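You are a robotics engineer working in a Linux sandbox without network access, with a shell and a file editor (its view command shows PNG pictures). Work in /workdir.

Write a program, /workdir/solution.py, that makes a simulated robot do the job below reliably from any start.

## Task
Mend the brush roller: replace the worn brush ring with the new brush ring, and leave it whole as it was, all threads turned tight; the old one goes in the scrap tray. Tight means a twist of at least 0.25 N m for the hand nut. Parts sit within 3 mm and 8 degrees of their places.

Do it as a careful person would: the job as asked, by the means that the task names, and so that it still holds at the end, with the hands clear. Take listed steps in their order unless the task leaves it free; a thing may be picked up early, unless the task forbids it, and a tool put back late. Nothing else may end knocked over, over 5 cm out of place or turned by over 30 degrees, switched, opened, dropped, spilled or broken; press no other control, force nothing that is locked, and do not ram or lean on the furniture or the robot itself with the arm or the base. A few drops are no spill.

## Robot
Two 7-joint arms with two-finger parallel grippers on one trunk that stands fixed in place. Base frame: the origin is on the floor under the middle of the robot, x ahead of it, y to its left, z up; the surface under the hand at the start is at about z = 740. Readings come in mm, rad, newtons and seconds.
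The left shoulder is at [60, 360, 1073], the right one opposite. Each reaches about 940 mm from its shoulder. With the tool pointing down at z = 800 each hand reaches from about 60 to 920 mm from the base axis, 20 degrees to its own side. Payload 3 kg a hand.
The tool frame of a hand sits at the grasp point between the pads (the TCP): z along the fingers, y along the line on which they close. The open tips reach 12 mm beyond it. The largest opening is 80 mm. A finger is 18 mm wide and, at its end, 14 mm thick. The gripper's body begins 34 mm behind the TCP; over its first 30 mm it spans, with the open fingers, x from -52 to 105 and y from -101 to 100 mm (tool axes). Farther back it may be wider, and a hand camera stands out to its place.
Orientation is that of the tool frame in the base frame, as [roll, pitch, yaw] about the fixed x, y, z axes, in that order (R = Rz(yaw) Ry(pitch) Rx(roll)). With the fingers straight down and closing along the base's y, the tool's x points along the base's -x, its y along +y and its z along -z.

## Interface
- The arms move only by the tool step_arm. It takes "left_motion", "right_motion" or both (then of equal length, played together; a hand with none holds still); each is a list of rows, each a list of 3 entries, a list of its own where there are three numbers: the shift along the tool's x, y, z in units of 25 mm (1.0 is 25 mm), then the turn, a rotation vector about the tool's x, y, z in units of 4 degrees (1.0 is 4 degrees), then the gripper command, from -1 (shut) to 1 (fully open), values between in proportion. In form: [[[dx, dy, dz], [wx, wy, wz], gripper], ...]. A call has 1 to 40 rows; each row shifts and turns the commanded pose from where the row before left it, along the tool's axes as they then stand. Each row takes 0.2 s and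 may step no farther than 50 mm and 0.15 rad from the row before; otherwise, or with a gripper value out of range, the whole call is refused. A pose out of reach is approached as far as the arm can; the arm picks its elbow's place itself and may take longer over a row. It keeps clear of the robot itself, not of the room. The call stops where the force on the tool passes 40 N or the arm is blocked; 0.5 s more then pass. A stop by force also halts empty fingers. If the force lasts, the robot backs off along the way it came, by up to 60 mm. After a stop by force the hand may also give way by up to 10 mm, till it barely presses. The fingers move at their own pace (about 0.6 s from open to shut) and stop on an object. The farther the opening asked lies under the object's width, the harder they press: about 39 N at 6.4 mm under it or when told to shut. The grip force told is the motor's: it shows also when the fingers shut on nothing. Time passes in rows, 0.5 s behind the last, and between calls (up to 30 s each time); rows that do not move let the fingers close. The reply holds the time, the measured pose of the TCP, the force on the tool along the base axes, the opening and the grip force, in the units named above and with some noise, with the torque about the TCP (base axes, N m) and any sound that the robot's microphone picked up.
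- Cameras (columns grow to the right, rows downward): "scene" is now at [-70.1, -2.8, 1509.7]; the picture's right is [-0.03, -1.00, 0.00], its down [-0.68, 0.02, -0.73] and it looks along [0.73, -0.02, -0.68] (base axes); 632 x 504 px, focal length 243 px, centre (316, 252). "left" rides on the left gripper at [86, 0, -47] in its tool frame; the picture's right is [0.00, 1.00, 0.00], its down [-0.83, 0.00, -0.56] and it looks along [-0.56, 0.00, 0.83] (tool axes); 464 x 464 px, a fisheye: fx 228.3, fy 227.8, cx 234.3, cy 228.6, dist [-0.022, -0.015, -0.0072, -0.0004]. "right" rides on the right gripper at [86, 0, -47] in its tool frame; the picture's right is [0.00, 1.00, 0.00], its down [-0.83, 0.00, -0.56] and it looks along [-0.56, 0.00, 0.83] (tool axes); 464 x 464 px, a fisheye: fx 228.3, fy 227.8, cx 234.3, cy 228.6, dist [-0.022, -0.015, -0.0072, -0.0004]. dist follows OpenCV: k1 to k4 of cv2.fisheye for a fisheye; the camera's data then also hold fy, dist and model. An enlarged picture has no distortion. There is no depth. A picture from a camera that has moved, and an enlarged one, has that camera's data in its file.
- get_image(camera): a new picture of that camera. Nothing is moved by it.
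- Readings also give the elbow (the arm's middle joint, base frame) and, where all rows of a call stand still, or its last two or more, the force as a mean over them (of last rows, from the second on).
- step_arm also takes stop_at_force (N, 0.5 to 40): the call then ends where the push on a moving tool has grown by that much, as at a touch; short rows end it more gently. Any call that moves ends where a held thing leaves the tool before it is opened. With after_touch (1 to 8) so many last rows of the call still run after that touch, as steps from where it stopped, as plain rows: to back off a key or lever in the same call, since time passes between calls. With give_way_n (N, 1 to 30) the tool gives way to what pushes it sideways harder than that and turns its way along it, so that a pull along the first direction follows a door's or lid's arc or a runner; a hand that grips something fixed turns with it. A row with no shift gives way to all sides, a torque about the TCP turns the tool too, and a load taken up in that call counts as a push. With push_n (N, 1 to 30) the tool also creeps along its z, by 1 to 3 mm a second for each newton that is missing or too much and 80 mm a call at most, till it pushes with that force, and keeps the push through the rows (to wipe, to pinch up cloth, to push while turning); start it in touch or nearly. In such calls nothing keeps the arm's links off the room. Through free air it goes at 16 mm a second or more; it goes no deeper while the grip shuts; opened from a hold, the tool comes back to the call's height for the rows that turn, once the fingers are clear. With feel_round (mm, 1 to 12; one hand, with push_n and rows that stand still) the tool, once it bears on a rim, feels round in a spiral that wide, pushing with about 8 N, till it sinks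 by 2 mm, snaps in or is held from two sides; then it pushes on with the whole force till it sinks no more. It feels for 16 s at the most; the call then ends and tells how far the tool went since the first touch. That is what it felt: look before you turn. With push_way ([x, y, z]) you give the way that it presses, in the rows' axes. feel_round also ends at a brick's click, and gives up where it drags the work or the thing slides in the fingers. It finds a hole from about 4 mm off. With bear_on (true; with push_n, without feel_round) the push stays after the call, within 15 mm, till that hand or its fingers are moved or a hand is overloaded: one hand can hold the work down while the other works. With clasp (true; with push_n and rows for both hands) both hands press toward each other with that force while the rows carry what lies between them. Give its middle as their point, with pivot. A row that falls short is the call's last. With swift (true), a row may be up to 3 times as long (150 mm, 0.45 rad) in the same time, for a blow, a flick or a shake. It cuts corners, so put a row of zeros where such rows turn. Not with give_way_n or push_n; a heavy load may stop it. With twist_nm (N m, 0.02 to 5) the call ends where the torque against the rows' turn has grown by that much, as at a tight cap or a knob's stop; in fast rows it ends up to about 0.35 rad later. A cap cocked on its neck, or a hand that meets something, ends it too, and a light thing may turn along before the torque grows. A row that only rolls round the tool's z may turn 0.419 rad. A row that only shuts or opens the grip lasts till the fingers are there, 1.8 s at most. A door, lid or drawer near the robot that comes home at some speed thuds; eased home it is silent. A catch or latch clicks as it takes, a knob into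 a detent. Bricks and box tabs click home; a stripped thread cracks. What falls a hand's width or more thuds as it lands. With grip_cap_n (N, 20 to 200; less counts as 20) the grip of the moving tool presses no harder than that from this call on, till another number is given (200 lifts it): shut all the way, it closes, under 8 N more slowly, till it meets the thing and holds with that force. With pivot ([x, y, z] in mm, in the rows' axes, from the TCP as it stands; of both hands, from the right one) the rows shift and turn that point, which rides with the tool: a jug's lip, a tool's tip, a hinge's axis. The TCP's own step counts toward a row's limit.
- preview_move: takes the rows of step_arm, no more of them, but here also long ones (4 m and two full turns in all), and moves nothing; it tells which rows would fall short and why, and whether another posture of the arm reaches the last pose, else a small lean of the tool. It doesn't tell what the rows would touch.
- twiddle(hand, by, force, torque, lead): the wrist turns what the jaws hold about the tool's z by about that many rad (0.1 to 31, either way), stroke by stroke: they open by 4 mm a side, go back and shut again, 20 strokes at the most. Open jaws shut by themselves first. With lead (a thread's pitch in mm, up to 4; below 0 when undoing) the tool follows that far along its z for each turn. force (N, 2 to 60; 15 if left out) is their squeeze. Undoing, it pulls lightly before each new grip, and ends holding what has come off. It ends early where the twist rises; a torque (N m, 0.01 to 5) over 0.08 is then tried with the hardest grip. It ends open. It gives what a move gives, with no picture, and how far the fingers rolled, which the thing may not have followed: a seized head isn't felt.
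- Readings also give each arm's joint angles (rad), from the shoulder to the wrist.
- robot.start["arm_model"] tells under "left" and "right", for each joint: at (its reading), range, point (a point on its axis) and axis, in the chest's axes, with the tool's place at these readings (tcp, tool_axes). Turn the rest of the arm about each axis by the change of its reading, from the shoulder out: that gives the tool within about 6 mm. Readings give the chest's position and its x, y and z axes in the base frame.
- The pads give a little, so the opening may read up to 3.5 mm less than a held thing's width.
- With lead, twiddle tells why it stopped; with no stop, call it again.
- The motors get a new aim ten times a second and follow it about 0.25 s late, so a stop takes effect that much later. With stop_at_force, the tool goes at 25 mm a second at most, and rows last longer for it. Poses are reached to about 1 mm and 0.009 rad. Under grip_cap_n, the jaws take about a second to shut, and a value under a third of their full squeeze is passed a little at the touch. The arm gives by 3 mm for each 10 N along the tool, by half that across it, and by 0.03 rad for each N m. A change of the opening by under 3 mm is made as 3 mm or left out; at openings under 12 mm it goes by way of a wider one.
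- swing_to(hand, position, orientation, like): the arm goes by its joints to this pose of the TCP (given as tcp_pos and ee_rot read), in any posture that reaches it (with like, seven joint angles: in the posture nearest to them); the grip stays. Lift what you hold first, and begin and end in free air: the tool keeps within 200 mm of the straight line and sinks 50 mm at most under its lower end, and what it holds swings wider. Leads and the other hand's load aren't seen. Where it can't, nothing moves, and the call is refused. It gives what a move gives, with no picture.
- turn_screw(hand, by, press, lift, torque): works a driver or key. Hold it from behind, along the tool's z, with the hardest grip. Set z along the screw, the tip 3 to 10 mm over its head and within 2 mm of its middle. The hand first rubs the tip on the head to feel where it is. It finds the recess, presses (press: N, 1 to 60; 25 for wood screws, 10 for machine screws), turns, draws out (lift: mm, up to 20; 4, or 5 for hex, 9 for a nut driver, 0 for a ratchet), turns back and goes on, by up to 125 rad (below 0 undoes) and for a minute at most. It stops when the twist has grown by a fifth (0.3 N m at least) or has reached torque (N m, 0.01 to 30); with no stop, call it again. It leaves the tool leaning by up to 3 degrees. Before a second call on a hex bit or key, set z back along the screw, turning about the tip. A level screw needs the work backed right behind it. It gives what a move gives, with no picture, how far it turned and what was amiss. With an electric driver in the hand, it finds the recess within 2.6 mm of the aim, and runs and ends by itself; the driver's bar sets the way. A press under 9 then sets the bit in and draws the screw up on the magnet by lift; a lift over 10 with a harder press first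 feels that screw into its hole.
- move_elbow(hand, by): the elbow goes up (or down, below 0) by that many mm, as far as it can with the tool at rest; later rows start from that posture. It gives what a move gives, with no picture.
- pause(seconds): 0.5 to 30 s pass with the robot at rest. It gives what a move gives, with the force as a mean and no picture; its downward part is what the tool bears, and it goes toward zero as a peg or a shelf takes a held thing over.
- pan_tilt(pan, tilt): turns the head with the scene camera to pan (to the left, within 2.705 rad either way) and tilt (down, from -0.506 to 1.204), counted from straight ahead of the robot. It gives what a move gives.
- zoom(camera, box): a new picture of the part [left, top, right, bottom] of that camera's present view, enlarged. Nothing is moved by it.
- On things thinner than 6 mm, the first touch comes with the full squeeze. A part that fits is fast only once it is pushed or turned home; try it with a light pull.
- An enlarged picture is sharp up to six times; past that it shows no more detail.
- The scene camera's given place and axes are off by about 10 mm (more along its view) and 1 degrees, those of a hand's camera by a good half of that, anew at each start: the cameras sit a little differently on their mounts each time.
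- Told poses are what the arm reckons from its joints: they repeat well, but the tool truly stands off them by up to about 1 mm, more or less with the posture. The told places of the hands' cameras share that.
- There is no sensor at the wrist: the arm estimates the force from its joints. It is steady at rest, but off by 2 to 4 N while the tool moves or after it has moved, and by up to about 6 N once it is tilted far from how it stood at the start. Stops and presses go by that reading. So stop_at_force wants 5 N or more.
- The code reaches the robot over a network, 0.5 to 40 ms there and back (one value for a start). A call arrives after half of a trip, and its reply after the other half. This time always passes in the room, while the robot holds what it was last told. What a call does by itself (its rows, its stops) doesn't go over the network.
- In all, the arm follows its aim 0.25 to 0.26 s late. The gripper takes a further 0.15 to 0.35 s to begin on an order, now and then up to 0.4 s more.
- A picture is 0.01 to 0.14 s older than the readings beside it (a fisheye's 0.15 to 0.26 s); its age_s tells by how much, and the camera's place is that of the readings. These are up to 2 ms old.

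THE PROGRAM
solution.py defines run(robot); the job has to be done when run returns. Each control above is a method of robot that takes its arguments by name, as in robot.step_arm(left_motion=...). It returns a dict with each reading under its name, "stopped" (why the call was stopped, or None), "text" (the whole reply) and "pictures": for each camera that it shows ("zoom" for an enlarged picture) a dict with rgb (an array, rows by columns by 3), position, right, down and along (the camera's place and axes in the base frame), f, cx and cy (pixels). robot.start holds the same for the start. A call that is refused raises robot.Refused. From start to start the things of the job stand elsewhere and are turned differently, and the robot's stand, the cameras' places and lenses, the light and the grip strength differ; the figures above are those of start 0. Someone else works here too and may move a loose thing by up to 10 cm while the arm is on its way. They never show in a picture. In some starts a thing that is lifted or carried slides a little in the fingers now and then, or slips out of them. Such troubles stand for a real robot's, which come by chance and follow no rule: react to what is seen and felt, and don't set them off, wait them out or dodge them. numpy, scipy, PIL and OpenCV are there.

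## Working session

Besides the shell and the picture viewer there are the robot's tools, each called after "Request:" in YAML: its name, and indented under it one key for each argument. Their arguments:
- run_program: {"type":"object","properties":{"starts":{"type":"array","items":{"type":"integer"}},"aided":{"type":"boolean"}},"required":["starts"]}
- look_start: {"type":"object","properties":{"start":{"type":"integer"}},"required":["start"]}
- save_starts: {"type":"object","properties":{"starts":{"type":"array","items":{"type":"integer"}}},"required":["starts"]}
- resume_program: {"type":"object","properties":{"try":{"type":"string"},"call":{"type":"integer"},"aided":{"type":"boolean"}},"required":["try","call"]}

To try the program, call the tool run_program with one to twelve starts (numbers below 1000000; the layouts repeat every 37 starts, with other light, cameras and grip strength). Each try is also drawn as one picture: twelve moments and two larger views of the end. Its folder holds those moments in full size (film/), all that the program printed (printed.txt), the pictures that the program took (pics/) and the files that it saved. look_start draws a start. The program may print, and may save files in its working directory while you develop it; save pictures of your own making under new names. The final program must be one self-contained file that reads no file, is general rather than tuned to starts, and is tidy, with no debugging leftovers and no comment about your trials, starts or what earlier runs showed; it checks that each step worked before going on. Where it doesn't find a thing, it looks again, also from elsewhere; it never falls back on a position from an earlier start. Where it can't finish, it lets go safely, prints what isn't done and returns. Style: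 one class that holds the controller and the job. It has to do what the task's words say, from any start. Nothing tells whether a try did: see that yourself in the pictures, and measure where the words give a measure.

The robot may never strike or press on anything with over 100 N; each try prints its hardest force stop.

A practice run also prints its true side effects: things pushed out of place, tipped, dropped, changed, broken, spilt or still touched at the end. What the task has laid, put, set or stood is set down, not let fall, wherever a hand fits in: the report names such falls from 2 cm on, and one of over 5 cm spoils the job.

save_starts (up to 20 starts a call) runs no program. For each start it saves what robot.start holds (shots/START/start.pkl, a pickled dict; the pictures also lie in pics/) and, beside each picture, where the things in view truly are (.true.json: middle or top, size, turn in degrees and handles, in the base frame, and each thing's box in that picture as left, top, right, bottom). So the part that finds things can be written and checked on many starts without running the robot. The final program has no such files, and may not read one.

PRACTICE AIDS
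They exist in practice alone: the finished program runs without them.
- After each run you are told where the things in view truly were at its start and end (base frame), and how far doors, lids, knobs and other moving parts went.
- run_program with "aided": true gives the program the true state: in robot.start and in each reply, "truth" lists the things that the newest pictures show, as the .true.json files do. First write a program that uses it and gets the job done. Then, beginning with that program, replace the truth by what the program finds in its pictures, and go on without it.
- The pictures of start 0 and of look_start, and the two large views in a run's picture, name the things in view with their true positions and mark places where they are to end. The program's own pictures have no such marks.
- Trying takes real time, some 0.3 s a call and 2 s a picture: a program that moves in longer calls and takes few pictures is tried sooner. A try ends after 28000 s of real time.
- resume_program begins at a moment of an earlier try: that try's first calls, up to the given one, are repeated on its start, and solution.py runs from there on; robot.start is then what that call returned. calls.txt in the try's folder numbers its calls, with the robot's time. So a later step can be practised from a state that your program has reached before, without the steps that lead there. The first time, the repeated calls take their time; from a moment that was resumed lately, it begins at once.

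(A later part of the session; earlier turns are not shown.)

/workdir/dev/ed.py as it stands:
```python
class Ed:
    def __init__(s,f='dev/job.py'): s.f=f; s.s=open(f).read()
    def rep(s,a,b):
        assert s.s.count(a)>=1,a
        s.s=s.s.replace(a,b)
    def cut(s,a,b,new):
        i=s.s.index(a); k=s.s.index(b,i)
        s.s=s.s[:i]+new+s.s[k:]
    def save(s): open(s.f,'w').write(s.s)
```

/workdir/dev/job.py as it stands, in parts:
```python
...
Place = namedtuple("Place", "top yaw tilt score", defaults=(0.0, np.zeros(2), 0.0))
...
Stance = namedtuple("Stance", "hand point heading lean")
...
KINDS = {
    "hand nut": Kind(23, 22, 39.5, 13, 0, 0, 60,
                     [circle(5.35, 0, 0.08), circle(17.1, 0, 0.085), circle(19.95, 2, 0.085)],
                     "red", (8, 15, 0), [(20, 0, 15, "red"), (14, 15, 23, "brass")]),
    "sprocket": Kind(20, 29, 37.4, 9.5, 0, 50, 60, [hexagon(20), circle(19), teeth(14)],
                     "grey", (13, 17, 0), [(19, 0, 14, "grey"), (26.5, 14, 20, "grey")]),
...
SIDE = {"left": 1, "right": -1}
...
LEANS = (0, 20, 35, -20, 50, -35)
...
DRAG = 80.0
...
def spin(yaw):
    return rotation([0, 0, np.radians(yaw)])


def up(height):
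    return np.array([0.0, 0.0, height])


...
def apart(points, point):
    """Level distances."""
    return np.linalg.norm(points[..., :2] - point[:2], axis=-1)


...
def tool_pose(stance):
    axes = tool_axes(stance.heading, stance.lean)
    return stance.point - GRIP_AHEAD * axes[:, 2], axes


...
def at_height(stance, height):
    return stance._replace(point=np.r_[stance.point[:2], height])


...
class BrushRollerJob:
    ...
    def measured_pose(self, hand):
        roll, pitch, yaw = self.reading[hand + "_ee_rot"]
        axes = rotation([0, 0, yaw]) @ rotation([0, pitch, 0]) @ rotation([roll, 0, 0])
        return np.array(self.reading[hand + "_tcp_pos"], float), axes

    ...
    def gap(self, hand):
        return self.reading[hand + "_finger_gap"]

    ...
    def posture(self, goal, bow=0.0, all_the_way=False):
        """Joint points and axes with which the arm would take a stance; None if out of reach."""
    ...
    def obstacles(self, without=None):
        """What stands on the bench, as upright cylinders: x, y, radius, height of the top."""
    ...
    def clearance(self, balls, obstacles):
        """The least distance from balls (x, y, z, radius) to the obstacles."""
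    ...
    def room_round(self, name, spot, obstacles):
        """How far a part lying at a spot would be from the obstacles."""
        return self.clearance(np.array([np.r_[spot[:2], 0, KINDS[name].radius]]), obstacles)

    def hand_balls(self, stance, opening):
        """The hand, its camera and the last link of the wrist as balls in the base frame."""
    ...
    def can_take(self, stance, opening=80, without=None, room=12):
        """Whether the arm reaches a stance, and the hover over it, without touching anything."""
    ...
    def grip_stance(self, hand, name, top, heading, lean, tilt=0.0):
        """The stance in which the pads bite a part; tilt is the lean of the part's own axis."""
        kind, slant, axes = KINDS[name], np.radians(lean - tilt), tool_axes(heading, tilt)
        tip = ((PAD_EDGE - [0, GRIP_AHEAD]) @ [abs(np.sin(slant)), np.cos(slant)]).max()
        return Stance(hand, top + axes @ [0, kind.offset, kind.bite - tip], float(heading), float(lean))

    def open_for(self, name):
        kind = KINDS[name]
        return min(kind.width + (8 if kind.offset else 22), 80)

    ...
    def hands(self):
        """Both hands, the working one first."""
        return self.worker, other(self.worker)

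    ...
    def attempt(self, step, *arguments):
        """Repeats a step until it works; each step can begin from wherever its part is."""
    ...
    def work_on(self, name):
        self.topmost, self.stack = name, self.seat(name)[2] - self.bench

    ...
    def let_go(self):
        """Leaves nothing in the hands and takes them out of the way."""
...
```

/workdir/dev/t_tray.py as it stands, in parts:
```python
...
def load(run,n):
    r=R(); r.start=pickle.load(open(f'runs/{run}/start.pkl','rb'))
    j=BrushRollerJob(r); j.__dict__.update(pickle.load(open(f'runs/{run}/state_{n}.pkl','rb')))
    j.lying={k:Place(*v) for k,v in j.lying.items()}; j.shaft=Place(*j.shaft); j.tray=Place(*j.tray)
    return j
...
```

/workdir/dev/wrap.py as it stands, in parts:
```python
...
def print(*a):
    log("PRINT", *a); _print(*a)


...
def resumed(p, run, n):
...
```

```bash
cd /workdir && sed -n 1030,1533p dev/job.py
```

```text
        kind = KINDS[name]
        top = np.r_[point[:2], self.bench + kind.height]
        hand = self.look_down_on(top, 130)
        if hand is None:
            return False
        side, place = self.best_side(name, lambda side: self.sight(hand, side, top, 30, "xyzwt"))
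        if place.score > 0.55 and not is_askew(place):
            level = place.top[2] if place.top[2] > top[2] + 5 and hand in self.calibrated else top[2]
            self.lying[side] = Place(np.r_[place.top[:2], level], place.yaw)
            return True
        if place.score > 0.75 and np.linalg.norm(place.tilt) < 30:
            self.lying[side] = place
            return True
        views = self.look_round(hand, top + up(20), kind.radius + 60)
        solid = self.fit_solid(views[::len(views) // 4 + 1], name, top) if len(views) > 1 else None
        if solid is None or solid.score < 0.4:
            return False
        angle = np.linalg.norm(solid.tilt)
        side, place = name, solid
        if angle > 105:
            side = self.sides(name)[-1]
            place = Place(solid.top - kind.height * axis_of(solid), tilt=solid.tilt * (1 - 180 / angle))
        if np.linalg.norm(place.tilt) < 35:
            view = min(views, key=lambda view: apart(view.origin, place.top))
            closer = self.best_side(name, lambda side: max(
                (self.refine(view, side, place._replace(yaw=yaw), "xyzwt") for yaw in range(0, 60, 15)),
                key=lambda fit: fit.score))
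            side, place = closer if closer[1].score > 0.5 else (side, place)
        self.lying[side] = place
        return True

    def search(self, name, near):
        """Looks for a part on the bench from one place after another, ever farther from a point."""
        for shift in ([0, 0, 0], [90, 90, 0]):
            tried = []
            lookouts = square(near + shift, 2 * REACH, 180).reshape(-1, 3)
            for lookout in sorted(lookouts, key=lambda point: apart(point, near)):
                on_bench = apart(self.bare[self.bare[:, 2] > 0], lookout).min() < 100
                hand = on_bench and self.look_down_on(lookout, TRAVEL)
                for point in self.candidates(hand, name, lookout) if hand else ():
                    if all(apart(point, earlier) > 25 for earlier in tried):
                        tried.append(point)
                        if self.examine(name, point):
                            return
        raise LookupError(f"the {name} is nowhere on the bench")

    # ------------------------------------------------------------------ handling parts

    def downward_grips(self, name, place, hands=SIDE, leans=LEANS):
        """The ways to take a level part from above, the plainest first."""
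        for room in (12, 2):
            for lean in [KINDS[name].lean] if KINDS[name].offset else leans:
                for hand in sorted(hands, key=lambda hand: -SIDE[hand] * place.top[1]):
                    plain = self.plain_heading(hand, lean)
                    for heading in self.headings(hand, plain + wrap(place.yaw - plain, 60)):
                        if self.fits(hand, name, place.top, heading, lean, room=room):
                            yield hand, heading, lean

    def enter_bore(self, goal, kind):
        """Lowers one finger into a part's bore, probing round for it, and the other past its rim."""
        aside = tool_pose(goal)[1][:, 1] * ((self.gap(goal.hand) + FINGER) / 2 - kind.offset)
        points = square(goal.point + aside, 2, 1).reshape(-1, 3)
        self.travel(raised(goal, 60))
        for point in sorted(points, key=lambda point: apart(point, goal.point + aside)):
            probe = goal._replace(point=point)
            if not self.move(raised(probe, kind.bite + 4), STEADY, TOUCH) or self.move(probe, 1.0, 6):
                return

    def grasp(self, name, place, hand, heading, lean, tilt=0.0):
        """Comes down on a part and shuts the jaws on it."""
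        goal = self.grip_stance(hand, name, place.top, heading, lean, tilt)
        self.set_jaws(hand, self.open_for(name))
        if KINDS[name].offset:
            self.enter_bore(goal, KINDS[name])
        else:
            self.travel(raised(goal, 60))
            if self.move(raised(goal, 4), STEADY, TOUCH):
                self.move(goal, SLOW, TOUCH)
        if self.stance(hand).point[2] < goal.point[2] + 5:
            self.set_jaws(hand, 0)
            if abs(self.gap(hand) - KINDS[name].width) < 4:
                self.held[hand] = Hold(name, lean - tilt, place.yaw - heading)
                self.lying.pop(name, None)
                return
            self.set_jaws(hand, self.open_for(name))
        self.rise(hand, goal.point[2] + 60)
        self.give_up_on(name, place.top, "was missed by the jaws")

    def drags(self, name):
        """Pairs of stances between which the fingertips can draw a part away from what it touches."""
        top, downhill, obstacles = self.lying[name].top, axis_of(self.lying[name]), self.obstacles(name)

        def merit(way):
            rooms = [self.room_round(name, top + share * way, obstacles) for share in (0.3, 0.6, 1)]
            return 3 * way @ downhill + np.minimum(rooms, 30).sum()

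        ways = [DRAG * spin(angle)[:, 0] for angle in range(0, 360, 15)]
        ways = [way for way in ways if self.bare[np.argmin(apart(self.bare, top + way)), 2] > 0
                and apart(top, self.shaft.top) > 20]
        ways = sorted(ways, key=merit, reverse=True)
        plain = product(ways[:6], LEANS[:4], self.hands(), range(90, 391, 45))
        others = product(ways, LEANS, self.hands(), range(75, 391, 30))
        for way, lean, hand, heading in chain(plain, others):
            ends = [Stance(hand, top + shift + up(8), -heading * SIDE[hand], lean) for shift in (0, way)]
            if all(self.can_take(end, 0, name, 2) for end in ends):
                yield ends

    def drag_clear(self, name):
        """Draws a part that cannot be gripped into the open; it then has to be found anew."""
        start, end = next(self.drags(name), (None, None))
        if start is None:
            self.wall_room = -4.0       # the light tray may be brushed to get at it
            raise Trouble(f"the {name} is out of reach")
        hand = start.hand
        self.use(hand)
        self.set_jaws(hand, 0)
        self.travel(raised(start, 60))
        touched = not self.move(at_height(start, self.bench + 12), STEADY, 6)
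        if touched:
            to_tool = self.aim[hand][1].T
            step = (to_tool @ (end.point - start.point) / 25, np.zeros(3))
            self.play(hand, [step] * 25, push_n=TOUCH, push_way=(to_tool @ up(-1)).tolist())
            self.aim[hand] = self.measured_pose(hand)
        self.rise(hand, start.point[2] + 60)
        self.give_up_on(name, start.point, "had to be drawn into the open")

    def give_up_on(self, name, near, how):
        """Forgets where a part is that the fingers have disturbed, and checks its neighbours."""
        self.lying.pop(name, None)
        self.check_neighbours(near)
        self.lose(name, near, how)

    def pick_up(self, name, hands=SIDE, leans=LEANS):
        """Takes a level part from above; gives the hand that holds it."""
        for _ in range(3):
            grip = next(self.downward_grips(name, self.lying[name], hands, leans), None)
            if grip is None:
                break
            place = self.inspect(name, *grip)
            closer = next(self.downward_grips(name, place, [grip[0]], leans), None)
            if closer:
                self.grasp(name, place, *closer)
                return grip[0]
        self.drag_clear(name)

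    def release(self, hand):
        self.set_jaws(hand, self.open_for(self.held.pop(hand).name))

    def set_down(self, top, hand, heading, lean):
        """Carries the held part until its top is at a point and lets go; False if that is taken."""
        name = self.held[hand].name
        goal = self.grip_stance(hand, name, top, heading, lean)
        self.travel(raised(goal, 50))
        if self.move(raised(goal, 10), STEADY, TOUCH):
            self.move(raised(goal, -4), SLOW, TOUCH)
        landed = self.stance(hand).point[2] < goal.point[2] + 12
        if landed:
            self.release(hand)
            self.lying[name] = Place(top)
        self.rise(hand, goal.point[2] + 75)
        if landed:
            self.inspect(name, hand, heading, lean)
        return landed

    def park(self, hand):
        """Lays the held part upright on the bench, where and how it is best taken up again."""
        name, slant, yaw = self.held[hand]
        kind, lean = KINDS[name], float(np.clip(slant, -25, max(55, KINDS[name].lean)))
        self.use(hand)
        if apart(self.stance(hand).point, self.shaft.top) < 15:
            self.rise(hand, self.bench + STUD_TOP + kind.height + 3, STEADY, 20)
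        plain = self.plain_heading(hand, lean)
        heading = plain + wrap(self.shaft.yaw - yaw - plain, kind.period)
        if name == "worn ring":
            later, near = self.tray_grip(), (self.tray.top + [400, 0, 0]) / 2
        else:
            later, near = (self.worker, *self.over_shaft(name)[2:]), self.shaft.top - [150, 0, 0]
        now = (hand, heading, lean)
        for grips in ([now, later], [now]):
            for spot in self.free_spots(name, near):
                if all(self.fits(grip[0], name, spot, *grip[1:]) for grip in grips):
                    if self.set_down(spot, *now):
                        return
                    self.rule_out(spot, kind.radius + 70)
                    raise Trouble(f"something is in the way where the {name} was to go")
        raise Trouble(f"there is no room to lay the {name}")

    def stand_up(self, name):
        """Takes a part that lies askew and lays it down level."""
        place, kind = self.lying[name], KINDS[name]
        angle, toward = np.linalg.norm(place.tilt), np.degrees(np.arctan2(place.tilt[0], -place.tilt[1]))
        steepest = 80 if kind.radius < 30 else 60
        slants = [kind.lean] if kind.offset else sorted(range(-30, steepest + 1, 10), key=abs)
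        if kind.offset and angle < 30 and any(self.drags(name)):
            self.drag_clear(name)
        for room, slant, hand, sign in product((12, 2), slants, self.hands(), (1, -1)):
            heading = -245 * SIDE[hand] + wrap(toward + 90 - 90 * sign + 245 * SIDE[hand], 360)
            grip = (heading, sign * angle + slant, sign * angle)
            if -40 < grip[1] < 75 and self.fits(hand, name, place.top, *grip, room):
                self.use(hand)
                self.grasp(name, place, hand, *grip)
                return self.park(hand)
        self.drag_clear(name)

    def meeting(self, giver, taken):
        """The stances in which a hand offers its part with a level axis and the other takes it."""
        given, slant, _ = self.held[giver]
        taker, end = other(giver), np.array([0, SIDE[giver] * KINDS[taken].height / 2, 0])
        spots = list(islice(self.free_spots(taken, np.array([480.0, 0.0])), 0, 80, 4))
        heading, tilt = (-270 * SIDE[giver], -90) if slant > 25 else (-90 * SIDE[giver], 90)
        for height, spot in product((150, 200, TRAVEL), spots):
            middle = np.r_[spot[:2], self.bench + height]
            offer = self.grip_stance(giver, given, middle + end, heading, slant + tilt, tilt)
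            take = self.grip_stance(taker, taken, middle - end, -90 * SIDE[taker], 90, 90)
            if all(self.can_take(drawn_aside(*way)) for way in product((offer, take), (0, 45, 90))):
                return offer, take
        raise Trouble(f"there is no room to turn the {taken} over")

    def turn_over(self, given, taken):
        """Passes a part from one hand to the other, which lays it down the other way up."""
        for hand in SIDE:
            self.retire(hand)
        giver = self.pick_up(given)
        taker = other(giver)
        offer, take = self.meeting(giver, taken)
        self.travel(offer)
        self.set_jaws(taker, self.open_for(taken))
        self.travel(drawn_aside(take, 90))
        if self.move(take, STEADY, TOUCH):
            self.set_jaws(taker, 0)
        keeper = taker if abs(self.gap(taker) - KINDS[taken].width) < 4 else giver
        if keeper == taker:
            self.release(giver)
            self.held[taker] = Hold(taken, 0.0, 0.0)
        else:
            self.set_jaws(taker, 80)
        self.go(drawn_aside(self.stance(other(keeper)), 90), STEADY, 15)
        self.park(keeper)

    def recover(self):
        """Empties the hands, finds what has gone astray and sets it the right way up."""
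        for hand in list(self.held):
            self.park(hand)
        while self.stuck:
            self.retire(self.stuck.pop())
        for _ in range(12):
            askew = [name for name, place in self.lying.items() if is_askew(place)]
            upturned = [name for name in self.lying if name.startswith(UPTURNED)]
            if self.lost:
                name, near = next(iter(self.lost.items()))
                for hand in SIDE:
                    self.rise(hand, min(self.stance(hand).point[2] + 30, self.bench + TRAVEL), STEADY, 15)
                    self.set_jaws(hand, 80)
                over_shaft = name == self.topmost and apart(near, self.shaft.top) < 90
                if not (over_shaft and self.find_on_shaft(name)):
                    self.search(name, near)
                del self.lost[name]
            elif askew:
                self.stand_up(askew[0])
            elif upturned:
                self.turn_over(upturned[0], upturned[0].removeprefix(UPTURNED))
            else:
                return
        raise Trouble("the parts on the bench cannot be put in order")

    def attempt(self, step, *arguments):
        """Repeats a step until it works; each step can begin from wherever its part is."""
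        self.wall_room = WALL_ROOM
        for left in reversed(range(TRIES)):
            try:
                self.recover()
                return step(*arguments)
            except Trouble as trouble:
                if not left:
                    raise
                print("trying again:", trouble)

    # ------------------------------------------------------------------ steps of the job

    def twiddle(self, until, **options):
        """Turns the nut stroke by stroke; True once the robot gives the awaited reason to stop."""
        hand = self.worker
        for _ in range(4):
            self.reading = self.robot.twiddle(hand=hand, force=30, **options)
            self.aim[hand] = self.measured_pose(hand)
            self.opening[hand] = 0.0 if self.reading[hand + "_finger_force"] > 5 else self.gap(hand)
            if until in (self.reading["stopped"] or ""):
                return True
        return False

    def unscrew(self, place):
        """Turns the nut off the stud, or lifts it off if it only lies on top."""
        hand, name = self.worker, "hand nut"
        if self.nut_axis is None:
            self.nut_axis = place.top[:2]
        heading = self.over_shaft(name).heading + wrap(place.yaw, 60)
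        self.set_jaws(hand, self.open_for(name))
        grip = self.grip_stance(hand, name, place.top, heading, 0)
        self.go(grip, STEADY, TOUCH)
        loose = False
        if not self.is_at_seat(name, place.top):
            self.set_jaws(hand, 0)
            loose = self.move(raised(grip, 12), SLOW, TOUCH)
        if not loose and not self.twiddle("come off", by=-31, lead=-PITCH):
            raise Trouble("the hand nut does not come off")
        self.set_jaws(hand, 0)
        self.held[hand] = Hold(name, 0.0, 0.0)

    def work_on(self, name):
        self.topmost, self.stack = name, self.seat(name)[2] - self.bench

    def take_off(self, name):
        """Takes the topmost part off the shaft and lays it on the bench."""
        self.work_on(name)
        if name in self.lying:
            return
        place = self.find_on_shaft(name)
        if place is None:
            self.lose(name, self.shaft.top, "is not seen on the roller")
        if is_askew(place):
            self.lying[name] = place
            return self.stand_up(name)
        if name == "hand nut":
            self.unscrew(self.sight(self.worker, name, place.top) or place)
        else:
            self.grasp(name, place._replace(yaw=self.shaft.yaw), self.worker, *self.over_shaft(name)[2:])
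        self.park(self.worker)

    def measure_shaft(self):
        """Finds the bare shaft's axis and how its hexagon is turned."""
        self.use(self.worker)
        self.travel(self.over_shaft("shaft", STUD_TOP + 25))
        place = self.sight(self.worker, "shaft", self.shaft.top, 8)
        if place is None:
            raise Trouble("the shaft's tip is not seen")
        self.shaft = place

    def tray_grip(self):
        for grip in self.downward_grips("worn ring", Place(self.tray.top + up(RING_HEIGHT))):
            return grip
        raise Trouble("no hand reaches the scrap tray")

    def look_for_tray(self, hand, heading, lean):
        """Finds the tray anew with a hand's camera, or else with the head's."""
        behind = self.tray.top - 50 * spin(heading)[:, 0]
        stance = Stance(hand, np.r_[behind[:2], self.bench + TRAVEL], heading, lean)
        self.travel(stance if self.can_take(stance) else at_height(stance._replace(point=self.tray.top),
                                                                   self.bench + TRAVEL))
        tray = self.find_tray(self.snap(hand), self.tray.top, 280)
        if tray is None:
            self.retire(hand)
            tray = self.find_tray(self.snap("scene"), self.tray.top, 400)
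        if tray is None:
            raise Trouble("the scrap tray is not seen")
        self.tray = tray

    def scrap(self):
        """Lays the worn ring in the scrap tray."""
        name = "worn ring"
        hand, heading, lean = self.tray_grip()
        if not any(self.downward_grips(name, self.lying[name], [hand], [lean])):
            self.park(self.pick_up(name))
        self.pick_up(name, [hand], [lean])
        self.look_for_tray(hand, heading, lean)
        top = self.tray.top + up(RING_HEIGHT)
        heading = next((h for h in self.headings(hand, heading)
                        if self.fits(hand, name, top, h, lean, room=6)), None)
        if heading is None or not self.set_down(top, hand, heading, lean):
            raise Trouble("the worn ring does not go into the scrap tray")
        if not self.is_scrapped():
            raise Trouble("the worn ring is not in the scrap tray")

    def is_scrapped(self):
        """Looks whether the worn ring lies well within the tray."""
        hand, heading, lean = self.tray_grip()
        top = self.lying["worn ring"].top
        self.use(hand)
        self.look_for_tray(hand, heading, lean)
        if not self.sight(hand, "worn ring", top):
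            self.lose("worn ring", top, "is not where it lay")
        inside = (top - self.tray.top) @ spin(self.tray.yaw)
        return np.abs(inside[:2]).max() < min(TRAY[:2]) / 2 - 30

    def check_scrap(self):
        if not self.is_scrapped():
            self.scrap()

    def grip_heading(self, name):
        """A heading for taking a loose part so that it will fit the shaft; None if there is none."""
        kind, place = KINDS[name], self.lying[name]
        first = self.over_shaft(name).heading + wrap(place.yaw - self.shaft.yaw, kind.period)
        for turn in (0, 60, -60, 120) if kind.period else (0, 20, -20, 45, 70):
            heading = first - turn * SIDE[self.worker]
            if self.fits(self.worker, name, place.top, heading, kind.lean, room=7):
                return heading
        return None

    def take_up(self, name):
        """Takes a loose part in the grip with which it goes on the shaft."""
        hand, lean = self.worker, KINDS[name].lean
        for _ in range(4):
            heading = self.grip_heading(name)
            if heading is None:
                self.rule_out(self.lying[name].top, 60)
                self.park(self.pick_up(name))
                continue
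            place = self.inspect(name, hand, heading, lean)
            heading = self.grip_heading(name)
            if heading is not None:
                return self.grasp(name, place, hand, heading, lean)
        raise Trouble(f"the {name} cannot be taken up")

    def line_up(self, name):
        """Brings the held part over the shaft's tip; gives the stance in which it will be seated."""
        hand, kind = self.worker, KINDS[name]
        self.travel(self.over_shaft(name))
        now = self.stance(hand)
        bite = self.grip_stance(hand, name, np.zeros(3), now.heading, now.lean).point
        place = self.sight(hand, name, now.point - bite, 10, "xyzwt")
        if place is None or np.linalg.norm(place.tilt) > 4:
            raise Trouble(f"the {name} has shifted in the fingers")
        position, axes = self.measured_pose(hand)
        offset = position + GRIP_AHEAD * axes[:, 2] - place.top
        turn = wrap(self.shaft.yaw - place.yaw, kind.period)
        seat = self.seat(name) if kind.lean else np.r_[self.nut_axis, self.seat(name)[2]]
        goal = now._replace(point=seat + spin(turn) @ offset, heading=now.heading + turn)
        self.go(at_height(goal, self.bench + STUD_TOP + kind.height + 8))
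        return goal

    def slide_on(self, name):
        """Lowers the held part down the shaft and lets go of it on its seat."""
        hand, tip = self.worker, self.bench + STUD_TOP + KINDS[name].height
        for _ in range(2):
            goal = self.line_up(name)
            entered = at_height(goal, max(tip - 36, goal.point[2] + 8))
            if self.sink(entered, SLOW) and self.sink(raised(goal, 8), STEADY):
                self.move(raised(goal, -7), SLOW, TOUCH)
            if self.stance(hand).point[2] < goal.point[2] + 11:
                return self.release(hand)
            self.rise(hand, tip + 3, STEADY, 20)
        raise Trouble(f"the {name} does not go down the shaft")

    def screw_on(self):
        """Sets the held nut on the stud and turns it until it is tight."""
        hand, goal = self.worker, self.line_up("hand nut")
        self.move(raised(goal, 5), SLOW, 6)
        if self.stance(hand).point[2] > goal.point[2] + 13:
            self.hold_still(hand, 3, push_n=8, feel_round=4)
            self.aim[hand] = self.measured_pose(hand)
            self.check_hold(hand)
        if self.stance(hand).point[2] > goal.point[2] + 13:
            raise Trouble("the hand nut does not find the stud")
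        del self.held[hand]
        if not self.twiddle("torque", by=31, lead=PITCH, torque=NUT_TORQUE):
            raise Trouble("the hand nut does not get tight")

    def put_on(self, name):
        """Takes a loose part and fits it in its place on the roller."""
        self.work_on(name)
        if name not in self.lying:
            if name != "hand nut" and self.is_seated(name):
                return
            self.take_off(name)
        self.take_up(name)
        if name == "hand nut":
            self.screw_on()
        else:
            self.slide_on(name)
        if not self.is_seated(name):
            raise Trouble(f"the {name} is not seen in its place")

    def let_go(self):
        """Leaves nothing in the hands and takes them out of the way."""
        for hand in list(self.held):
            with suppress(Trouble, self.robot.Refused):
                self.park(hand)
        for hand in SIDE:
            with suppress(Trouble, self.robot.Refused):
                if hand in self.held:
                    self.move(at_height(self.stance(hand), self.bench + 8), STEADY, TOUCH)
                    self.release(hand)
            with suppress(Trouble, self.robot.Refused):
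                self.set_jaws(hand, 80)
                self.retire(hand)

    def run(self):
        steps = [("find the roller, the new ring and the tray", self.get_bearings)]
        steps += [(f"take off the {name}", self.take_off, name) for name in STACK]
        steps += [("measure the shaft", self.measure_shaft), ("scrap the worn ring", self.scrap)]
        steps += [(f"put on the {name}", self.put_on, name) for name in ["new ring"] + STACK[-2::-1]]
        steps += [("check that the worn ring is still in the tray", self.check_scrap)]
        try:
            while steps:
                self.attempt(*steps[0][1:])
                steps.pop(0)
            print("done: the roller has its new ring and the worn one is in the scrap tray")
        except (Trouble, LookupError, self.robot.Refused) as trouble:
            print(f"stopped, as {trouble}; not done:", ", ".join(step[0] for step in steps))
        finally:
            self.let_go()


def run(robot):
    BrushRollerJob(robot).run()
```

```bash
cd /workdir && ls runs/078_start134 runs/078_start134/pics | head -60; tail -40 runs/078_start134/log.txt; cat dev/t_108.py; cat dev/t_tray.py | head -40
```

```text
runs/078_start134:
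calls.txt
film
film.png
log.txt
pics
printed.txt
solution.py
start.pkl
state_31.pkl

runs/078_start134/pics:
000_left.json
000_left.png
000_right.json
000_right.png
000_scene.json
000_scene.png
002_scene.json
002_scene.png
005_left.json
005_left.png
008_right.json
008_right.png
010_zoom.json
010_zoom.png
011_zoom.json
011_zoom.png
014_zoom.json
014_zoom.png
016_zoom.json
016_zoom.png
019_zoom.json
019_zoom.png
022_zoom.json
022_zoom.png
026_zoom.json
026_zoom.png
029_zoom.json
029_zoom.png
031_zoom.json
031_zoom.png
033_zoom.json
033_zoom.png
036_zoom.json
036_zoom.png
038_zoom.json
038_zoom.png
041_zoom.json
041_zoom.png
042_zoom.json
042_zoom.png
058_zoom.json
058_zoom.png
059_zoom.json
059_zoom.png
060_zoom.json
060_zoom.png
061_zoom.json
061_zoom.png
[59 t=315] sight left hand nut [751.  394.6 763.9] 30 xyzwt
      -> None; true (array([752. , 396. , 762.5]), 134.0, 180)
[60 t=315] sight left upturned hand nut [751.  394.6 763.9] 30 xyzwt
      -> [750.4 396.6 763.6] yaw -15.6 tilt [-0.1  2.6] score 0.66 ERR [-1.6  0.6  1.1] yawerr 0.4 truetilt 180 cpu 0.3 share 1.00
      -> True cpu 0.7
      truth: [('hand nut', [752.0, 396.0, 751.0], 180)]
      truth: [('hand nut', [752.0, 396.0, 751.0], 180)]
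[61 t=315] turn_over upturned hand nut hand nut
[63 t=322] pick_up upturned hand nut
[63 t=322] drag_clear upturned hand nut
      drag_clear TROUBLE the upturned hand nut is out of reach
      pick_up TROUBLE the upturned hand nut is out of reach
      turn_over TROUBLE the upturned hand nut is out of reach
PRINT trying again: the upturned hand nut is out of reach
[63 t=322] turn_over upturned hand nut hand nut
[63 t=322] pick_up upturned hand nut
[63 t=322] drag_clear upturned hand nut
      drag_clear TROUBLE the upturned hand nut is out of reach
      pick_up TROUBLE the upturned hand nut is out of reach
      turn_over TROUBLE the upturned hand nut is out of reach
PRINT trying again: the upturned hand nut is out of reach
[63 t=322] turn_over upturned hand nut hand nut
[63 t=322] pick_up upturned hand nut
[63 t=322] drag_clear upturned hand nut
      drag_clear TROUBLE the upturned hand nut is out of reach
      pick_up TROUBLE the upturned hand nut is out of reach
      turn_over TROUBLE the upturned hand nut is out of reach
PRINT trying again: the upturned hand nut is out of reach
[63 t=322] turn_over upturned hand nut hand nut
[63 t=322] pick_up upturned hand nut
[63 t=322] drag_clear upturned hand nut
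PRINT ution.py", line 1142, in drag_clear
    raise Trouble(f"the {name} is out of reach")
          ~~~~~~~^^^^^^^^^^^^^^^^^^^^^^^^^^^^^^^
  File "solution.py", line 1671, in _count
    if _seen[text] > (1 if "nut is not seen in its place" in text else 9 if "slipped" in text else 3): raise KeyboardInterrupt(text)
                                                                                                       ^^^^^^^^^^^^^^^^^^^^^^^^^^^^^
KeyboardInterrupt: the upturned hand nut is out of reach

PRINT END 63 calls, clock 322.3 cpu 85
import sys; sys.path.insert(0,'dev')
from t_tray import *
j=load("068_start108",24)
print(j.tray, j.shaft.top, j.lying)
# both hands at rest
for hand in SIDE:
    s=SIDE[hand]
    st=Stance(hand,np.array([400.,520*s,j.bench+400]),-180.*s,0.)
    j.aim[hand]=tool_pose(st); j.reading[hand+"_joint angles"]=j.rest_posture[hand]
j.stack=190
name="upturned hand nut"; top=np.array([852.8,-26.4,762.6]); j.lying[name]=Place(top,-17)
c=j.clutter[apart(j.clutter,top)<200]; print('clutter near',len(c)); print(np.column_stack([c[:,:2]-top[:2],c[:,3]-740])[:60].T)
ob=j.obstacles(name)
print("room", j.room_round(name,top,ob))
for hand in SIDE:
  print(hand, "     ", ' '.join(f"{h:4d}" for h in range(75,401,15)))
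  for lean in LEANS:
    row=[]
    for heading in range(75,401,15):
        s=j.grip_stance(hand,name,top,-heading*SIDE[hand],lean)
        cl=j.clearance(j.hand_balls(s,j.open_for(name)),ob)
        row.append(f"{cl:3.0f}"+("*" if j.can_take(s,j.open_for(name),name,2) else "r" if j.posture(s) is None else "h" if j.posture(at_height(s,1002)) is None else " "))
    print(f"{lean:4d}      ",' '.join(row))
print(list(j.drags(name))[:2])
import time
for angle in range(0,360,15):
    t0=time.time()
    way=DRAG*spin(angle)[:,0]
    rooms=[j.room_round(name, top+s*way, ob) for s in (0.3,0.6,1)]
    g=next(j.downward_grips(name, Place(top+way,-17)),None)
    d=None
    for lean,hand,heading in product(LEANS,j.hands(),range(90,391,45)):
        ends=[Stance(hand, top+shift+up(8), -heading*SIDE[hand], lean) for shift in (0,way)]
        if all(j.can_take(e,0,name,-10) for e in ends): d=(lean,hand,heading); break
    print(angle, np.round(rooms), j.bare[np.argmin(apart(j.bare, top + way)), 2], g, d, round(time.time()-t0,1))
import sys, pickle, numpy as np
sys.path.insert(0,'dev')
from job import *
np.set_printoptions(precision=0, suppress=True)
class R: pass
def load(run,n):
    r=R(); r.start=pickle.load(open(f'runs/{run}/start.pkl','rb'))
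    j=BrushRollerJob(r); j.__dict__.update(pickle.load(open(f'runs/{run}/state_{n}.pkl','rb')))
    j.lying={k:Place(*v) for k,v in j.lying.items()}; j.shaft=Place(*j.shaft); j.tray=Place(*j.tray)
    return j
if __name__=="__main__":
  for run,n,tray in (("053_start45",144,Place(np.array([851.1,-93.5,745.1]),120)),("053_start39",153,Place(np.array([651.9,-267.3,743.3]),126))):
    j=load(run,n); print(run,'tray',j.tray, j.shaft.top)
    j.tray=tray
    c=j.clutter[apart(j.clutter,tray.top)<260]; print('clutter near',len(c)); print(np.column_stack([c[:,:2]-tray.top[:2],c[:,3]-740])[:60].T)
    for lean in LEANS:
        row=[]
        for heading in range(75,401,15):
            s=j.grip_stance('right','worn ring',tray.top+up(32),heading,lean)
            ob=j.obstacles('worn ring'); cl=j.clearance(j.hand_balls(s,63),ob)
            row.append(f"{cl:3.0f}"+("*" if j.can_take(s,63,'worn ring',6) else "r" if j.posture(s) is None else "h" if j.posture(at_height(s,1002)) is None else " "))
        print(lean,' '.join(row))
```

View /workdir/runs/078_start134/film.png

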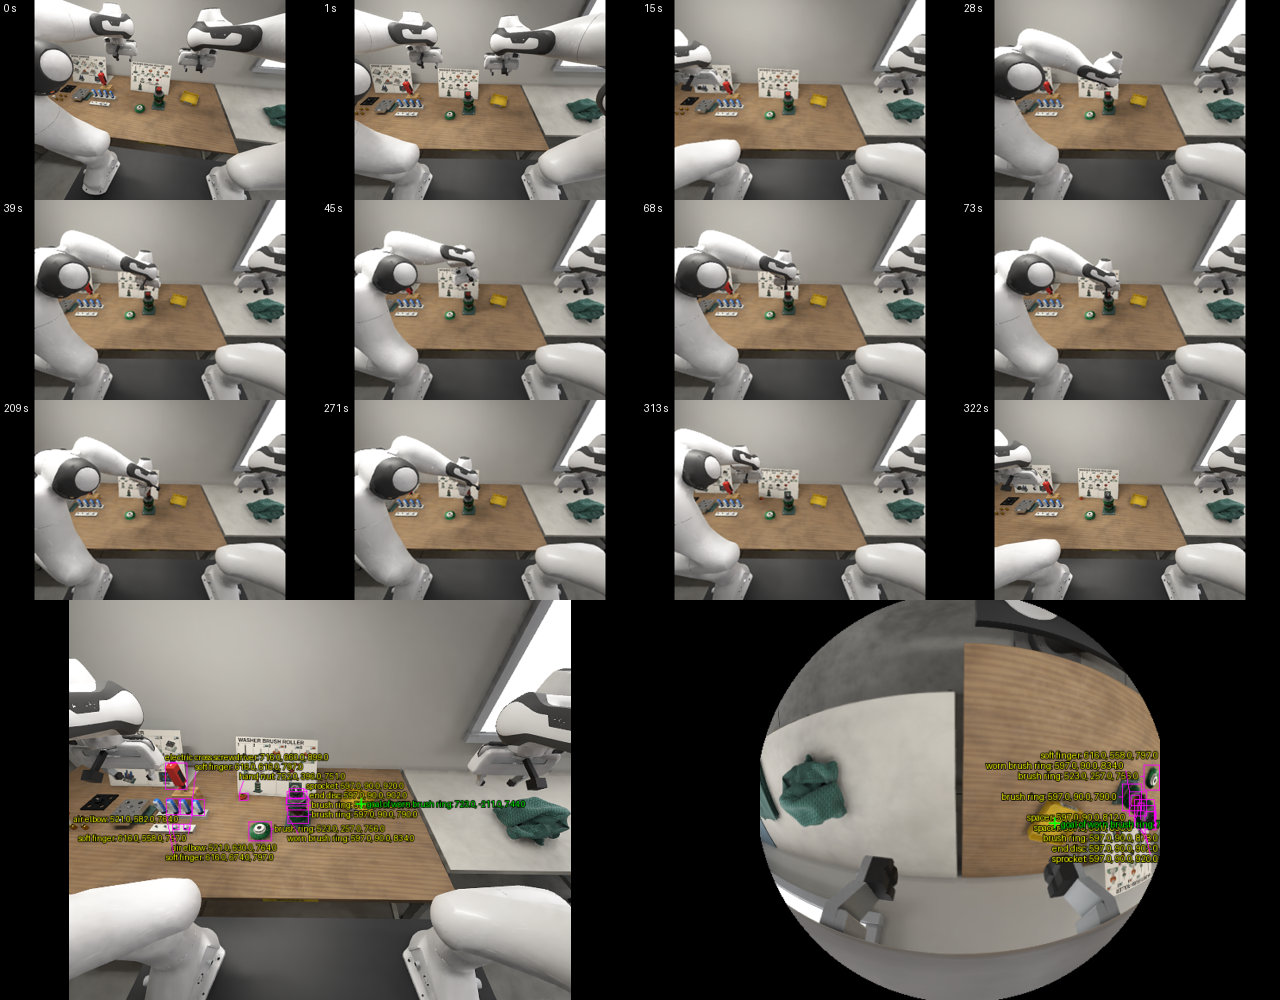

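```bash
cd /workdir && cat > dev/t_134.py <<'EOF'
import sys; sys.path.insert(0,'dev')
from t_tray import *
j=load("078_start134",31)
print(j.tray, j.shaft.top, j.lying)
for hand in SIDE:
    s=SIDE[hand]
    st=Stance(hand,np.array([400.,520*s,j.bench+400]),-180.*s,0.)
    j.aim[hand]=tool_pose(st); j.reading[hand+"_joint angles"]=j.rest_posture[hand]
j.stack=190
name="upturned hand nut"; top=np.array([750.4,396.6,763.6]); j.lying[name]=Place(top,-15.6)
c=j.clutter[apart(j.clutter,top)<160]; print('clutter near',len(c)); print(np.column_stack([c[:,:2]-top[:2],c[:,3]-740])[:80].T)
ob=j.obstacles(name)
print("room", j.room_round(name,top,ob))
for hand in SIDE:
  print(hand, "     ", ' '.join(f"{h:4d}" for h in range(75,401,15)))
  for lean in LEANS:
    row=[]
    for heading in range(75,401,15):
        s=j.grip_stance(hand,name,top,-heading*SIDE[hand],lean)
        cl=j.clearance(j.hand_balls(s,j.open_for(name)),ob)
        row.append(f"{cl:3.0f}"+("*" if j.can_take(s,j.open_for(name),name,2) else "r" if j.posture(s) is None else "h" if j.posture(at_height(s,1002)) is None else " "))
    print(f"{lean:4d}      ",' '.join(row))
EOF
python dev/t_134.py
```

```text
Place(top=array([ 725., -206.,  745.]), yaw=72, tilt=array([0., 0.]), score=1.3117921352386475) [597.  90. 951.] {'new ring': Place(top=array([525., 266., 773.]), yaw=0.0, tilt=array([0., 0.]), score=0.0)}
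clutter near 104
[[  23.   23.   23.   23.   23.   23.   23.   23.   23.   23.   23.   39.
    39.   39.   39.   39.   39.   39.   39.   39.   39.   39.   39.   39.
    55.   55.   55.   55.   55.   55.   55.   55.   55.   55.   55.   55.
    55.   71.   71.   71.   71.   71.   71.   71.   71.   71.   71.   71.
    71.   71.   87.   87.   87.   87.   87.   87.   87.   87.   87.   87.
    87.   87.   87.  103.  103.  103.  103.  103.  103.  103.  103.  103.
   103.  103.  103.  119.  119.  119.  119.  119.]
 [-157. -141. -125. -109.  -93.  -77.  -61.  -45.  -29.  -13.    3. -141.
  -125. -109.  -93.  -77.  -61.  -45.  -29.  -13.    3.   19.   35.   51.
  -141. -125. -109.  -93.  -77.  -61.  -45.  -29.  -13.    3.   19.   35.
    51. -141. -125. -109.  -93.  -77.  -61.  -45.  -29.  -13.    3.   19.
    35.   51. -125. -109.  -93.  -77.  -61.  -45.  -29.  -13.    3.   19.
    35.   51.   67. -109.  -93.  -77.  -61.  -45.  -29.  -13.    3.   19.
    35.   51.   67.  -93.  -77.  -61.  -45.  -29.]
 [ 256.  256.  256.  256.  256.  256.  256.  256.  256.  256.  256.  256.
   256.  256.  256.  256.  256.  256.  256.  256.  256.  166.   91.   31.
   256.  256.  256.  256.  256.  256.  256.  256.  256.  256.  256.  121.
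    46.  256.  256.  256.  256.  256.  256.  256.  256.  256.  256.  256.
   136.   76.  256.  256.  256.  256.  256.  256.  256.  256.  256.  256.
   256.   91.   31.  256.  256.  256.  256.  256.  256.  256.  256.  256.
   256.  121.   46.  256.  256.  256.  256.  256.]]
room -9.008165381558364
left         75   90  105  120  135  150  165  180  195  210  225  240  255  270  285  300  315  330  345  360  375  390
   0       -35  -35  -35  -35  -35  -35  -35  -35  -35  -35  -35  -35  -35  -35  -35  -35  -35  -35  -35  -35  -35h -35r
  20       -11  -11  -17  -28  -38  -47  -48  -48  -48  -48  -48  -48  -48  -34  -21  -11  -11  -11   -6    0    0h   0h
  35       -11  -11  -11  -11  -22h -45r -48r -48r -48r -48r -48  -48  -48  -35  -12  -11  -11  -11   -5    0    0h   0h
 -20       -48r -34  -21  -11  -11  -11   -6    0    0    0   -5  -11  -11  -11  -17  -28  -38  -47  -48  -48  -48  -48r
  50       -25  -11  -11  -11r -20r -42r -48r -48r -48r -48r -48r -48  -48  -48  -11  -11  -11  -11   -5    0r   0r   0 
 -35       -48r -35r -12r -11  -11  -11   -5    0    2    0   -3  -10  -11  -11  -11  -11  -22h -45r -48r -48r -48r -48r
right         75   90  105  120  135  150  165  180  195  210  225  240  255  270  285  300  315  330  345  360  375  390
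   0       -35r -35r -35r -35r -35r -35r -35r -35r -35r -35r -35r -35r -35r -35r -35r -35r -35r -35r -35r -35r -35r -35r
  20       -21r -34r -48r -48r -48r -48r -48r -48r -48r -47r -38r -28r -17r -11r -11r -11r  -5r   0r   0r   0r  -6r -11r
  35       -12r -35r -48r -48r -48r -48r -48r -48r -48r -45r -22r -11r -11r -11r -11r -10r  -3r   0r   0r   0r  -5r -11r
 -20       -17r -11r -11r -11r  -5r   0r   0r   0r  -6r -11r -11r -11r -21r -34r -48r -48r -48r -48r -48r -48r -48r -47r
  50       -11r -48r -48r -48r -48r -48r -48r -48r -48r -42r -20r -11r -11r -11r -25r -45r -48r   0r   0r   0r  -5r -11r
 -35       -11r -11r -11r -10r  -3r   0r   2r   0r  -5r -11r -11r -11r -12r -35r -48r -48r -48r -48r -48r -48r -48r -45r
```

```bash
cd /workdir && cat >> dev/t_134.py <<'EOF'
print()
for off in (0,5,10):
  for ang in (150,165,180,195,210):
    way=DRAG*spin(ang)[:,0]
    ok=[]
    for lean,heading in product(LEANS,range(75,391,30)):
        ends=[Stance('left', top+way/DRAG*off+shift+up(8), -heading, lean) for shift in (0,way)]
        if all(j.can_take(e,0,name,2) for e in ends): ok.append((lean,heading))
    print(off,ang,j.bare[np.argmin(apart(j.bare, top + way)), 2],ok)
EOF
python dev/t_134.py | tail -16; cat dev/x108.py; cat runs/078_start134/calls.txt | tail -8; grep -n STATE runs/078_start134/log.txt
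```

```text
0 150 106.30078887939453 []
0 165 103.150390625 []
0 180 100.0 []
0 195 100.0 []
0 210 100.0 []
5 150 106.30078887939453 []
5 165 103.150390625 []
5 180 100.0 [(-35, 195)]
5 195 100.0 [(-35, 195)]
5 210 100.0 [(-35, 195)]
10 150 106.30078887939453 []
10 165 103.150390625 [(-35, 165)]
10 180 100.0 [(-35, 165), (-35, 195)]
10 195 100.0 [(-35, 165), (-35, 195)]
10 210 100.0 [(-35, 165), (-35, 195)]


def experiment(p):
    now = p.start
    j = resumed(p, "068_start108", 24)
    j.reading = now
    j.aim = {h: j.measured_pose(h) for h in SIDE}
    for h in SIDE: j.opening[h] = j.gap(h)
    j.nut_axis = j.shaft.top[:2]
    j.work_on("hand nut")
    j.lying["upturned hand nut"] = Place(np.array([852.8, -26.4, 762.6]), -17.1)
    j.attempt(j.take_off, "hand nut")
    j.let_go()
56 307.7 s step_arm
57 307.7 s zoom
58 312.8 s step_arm
59 314.9 s step_arm
60 314.9 s zoom
61 315.2 s zoom
62 317.6 s step_arm
63 322.3 s step_arm
13:STATE 31 take_off ('hand nut',)
```

```bash
cd /workdir && cp dev/job.py dev/job_v13.py && python - <<'EOF'
import sys; sys.path.insert(0,'dev')
from ed import Ed
e=Ed()
e.rep('''        plain = product(ways[:6], LEANS[:4], self.hands(), range(90, 391, 45))
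        others = product(ways, LEANS, self.hands(), range(75, 391, 30))
        for way, lean, hand, heading in chain(plain, others):
            ends = [Stance(hand, top + shift + up(8), -heading * SIDE[hand], lean) for shift in (0, way)]
''','''        plain = product([0], ways[:6], LEANS[:4], self.hands(), range(90, 391, 45))
        others = product((0, 0.45 * KINDS[name].radius), ways, LEANS, self.hands(), range(75, 391, 30))
        for off_centre, way, lean, hand, heading in chain(plain, others):
            point = top + way * off_centre / DRAG + up(8)
            ends = [Stance(hand, point + shift, -heading * SIDE[hand], lean) for shift in (0, way)]
''')
e.save()
EOF
cat > dev/x134.py <<'EOF'


def experiment(p):
    now = p.start
    j = resumed(p, "078_start134", 31)
    j.reading = now
    j.aim = {h: j.measured_pose(h) for h in SIDE}
    for h in SIDE: j.opening[h] = j.gap(h)
    j.nut_axis = j.shaft.top[:2]
    j.work_on("hand nut")
    j.lying["upturned hand nut"] = Place(np.array([750.4, 396.6, 763.6]), -15.6)
    j.attempt(j.take_off, "hand nut")
    j.let_go()
EOF
sh dev/mk.sh dev/x134.py; cat dev/mk.sh; tail -30 dev/wrap.py
```

```text
#!/bin/sh
cd /workdir && cat dev/job.py dev/wrap.py $1 > solution.py && python3 -c "import solution"
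_init = Trouble.__init__


def _count(self, text):
    _init(self, text)
    _seen[text] = _seen.get(text, 0) + 1
    if _seen[text] > (1 if "nut is not seen in its place" in text else 9 if "slipped" in text else 3): raise KeyboardInterrupt(text)


Trouble.__init__ = _count


def resumed(p, run, n):
    p.start = pickle.load(open(f"/workdir/runs/{run}/start.pkl", "rb")); p.n = n
    j = BrushRollerJob(p)
    j.__dict__.update(pickle.load(open(f"/workdir/runs/{run}/state_{n}.pkl", "rb")))
    j.rest_posture = j.rest_posture or {h: [-0.1, -0.6, -0.3, 2.4, -0.15, 1.3, -0.3] for h in SIDE}
    j.lying = {k: Place(*v) for k, v in j.lying.items()}; j.shaft = Place(*j.shaft); j.tray = Place(*j.tray)
    return j


def run(robot):
    p = Proxy(robot)
    try:
        if "experiment" in globals(): experiment(p)
        else: BrushRollerJob(p).run()
    except BaseException:
        print(traceback.format_exc()[-500:])
    print("END", p.n, "calls, clock", p.clock, "cpu", round(time.process_time()))
    open("log.txt", "w").write("\n".join(_LOG) + "\n")
```

Request:
resume_program:
  try: "078_start134"
  call: 63
  aided: true

```text
start 134: the program ran to its end; ended at 544 s after 90 calls; force stops 0; side effects: none; picture: runs/079_start134/film.png
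truly, at the start (base frame, mm): brush ring middle [597.0, 90.0, 790.0], turned -90.0 degrees; brush ring middle [523.0, 257.0, 756.0], turned 47.0 degrees; brush ring middle [597.0, 90.0, 878.0], turned -90.0 degrees; end disc middle [597.0, 90.0, 902.0], turned -90.0 degrees; sprocket middle [597.0, 90.0, 920.0], turned -90.0 degrees; hand nut middle [597.0, 90.0, 941.0], turned -90.0 degrees; worn brush ring middle [597.0, 90.0, 834.0], turned -90.0 degrees; scrap tray top [723.0, -211.0, 744.0], turned -108.0 degrees; soft finger middle [616.0, 558.0, 797.0], turned -90.0 degrees
truly, at the end (base frame, mm): brush ring middle [597.0, 90.0, 790.0], turned -90.0 degrees; spacer middle [597.0, 90.0, 812.0], turned -90.0 degrees; brush ring middle [523.0, 257.0, 756.0], turned 47.0 degrees; spacer middle [597.0, 90.0, 856.0], turned -90.0 degrees; brush ring middle [597.0, 90.0, 878.0], turned -90.0 degrees; end disc middle [597.0, 90.0, 902.0], turned -90.0 degrees; sprocket middle [597.0, 90.0, 920.0], turned -90.0 degrees; hand nut middle [396.0, 102.0, 751.0], turned -149.0 degrees; worn brush ring middle [597.0, 90.0, 834.0], turned -90.0 degrees; scrap tray top [723.0, -211.0, 744.0], turned -108.0 degrees; air elbow middle [521.0, 582.0, 764.0], turned -90.0 degrees; soft finger middle [616.0, 558.0, 797.0], turned -90.0 degrees; air elbow middle [521.0, 630.0, 764.0], turned -90.0 degrees; soft finger middle [616.0, 616.0, 797.0], turned -90.0 degrees; electric cross screwdriver middle [716.0, 660.0, 899.0], turned -90.0 degrees; soft finger middle [616.0, 674.0, 797.0], turned -90.0 degrees
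truly, parts that move: way bar (green end pushed in: it drives in; red: o slides from -5 (shut) to 5 (open) mm: 5 at the start, 5 to 5 on the way, 5 at the end; electric cross screwdriver shaft turns from 0 (shut) to 360 (open) degrees: -0 at the start, -0 to -0 on the way, -0 at the end
trying again: the upturned hand nut had to be drawn into the open
END 121 calls, clock 543.9 cpu 27
```

```bash
cd /workdir && cp dev/job.py solution.py && python -c "import solution" && awk 'length>108' solution.py | wc -l
```

```text
0
```

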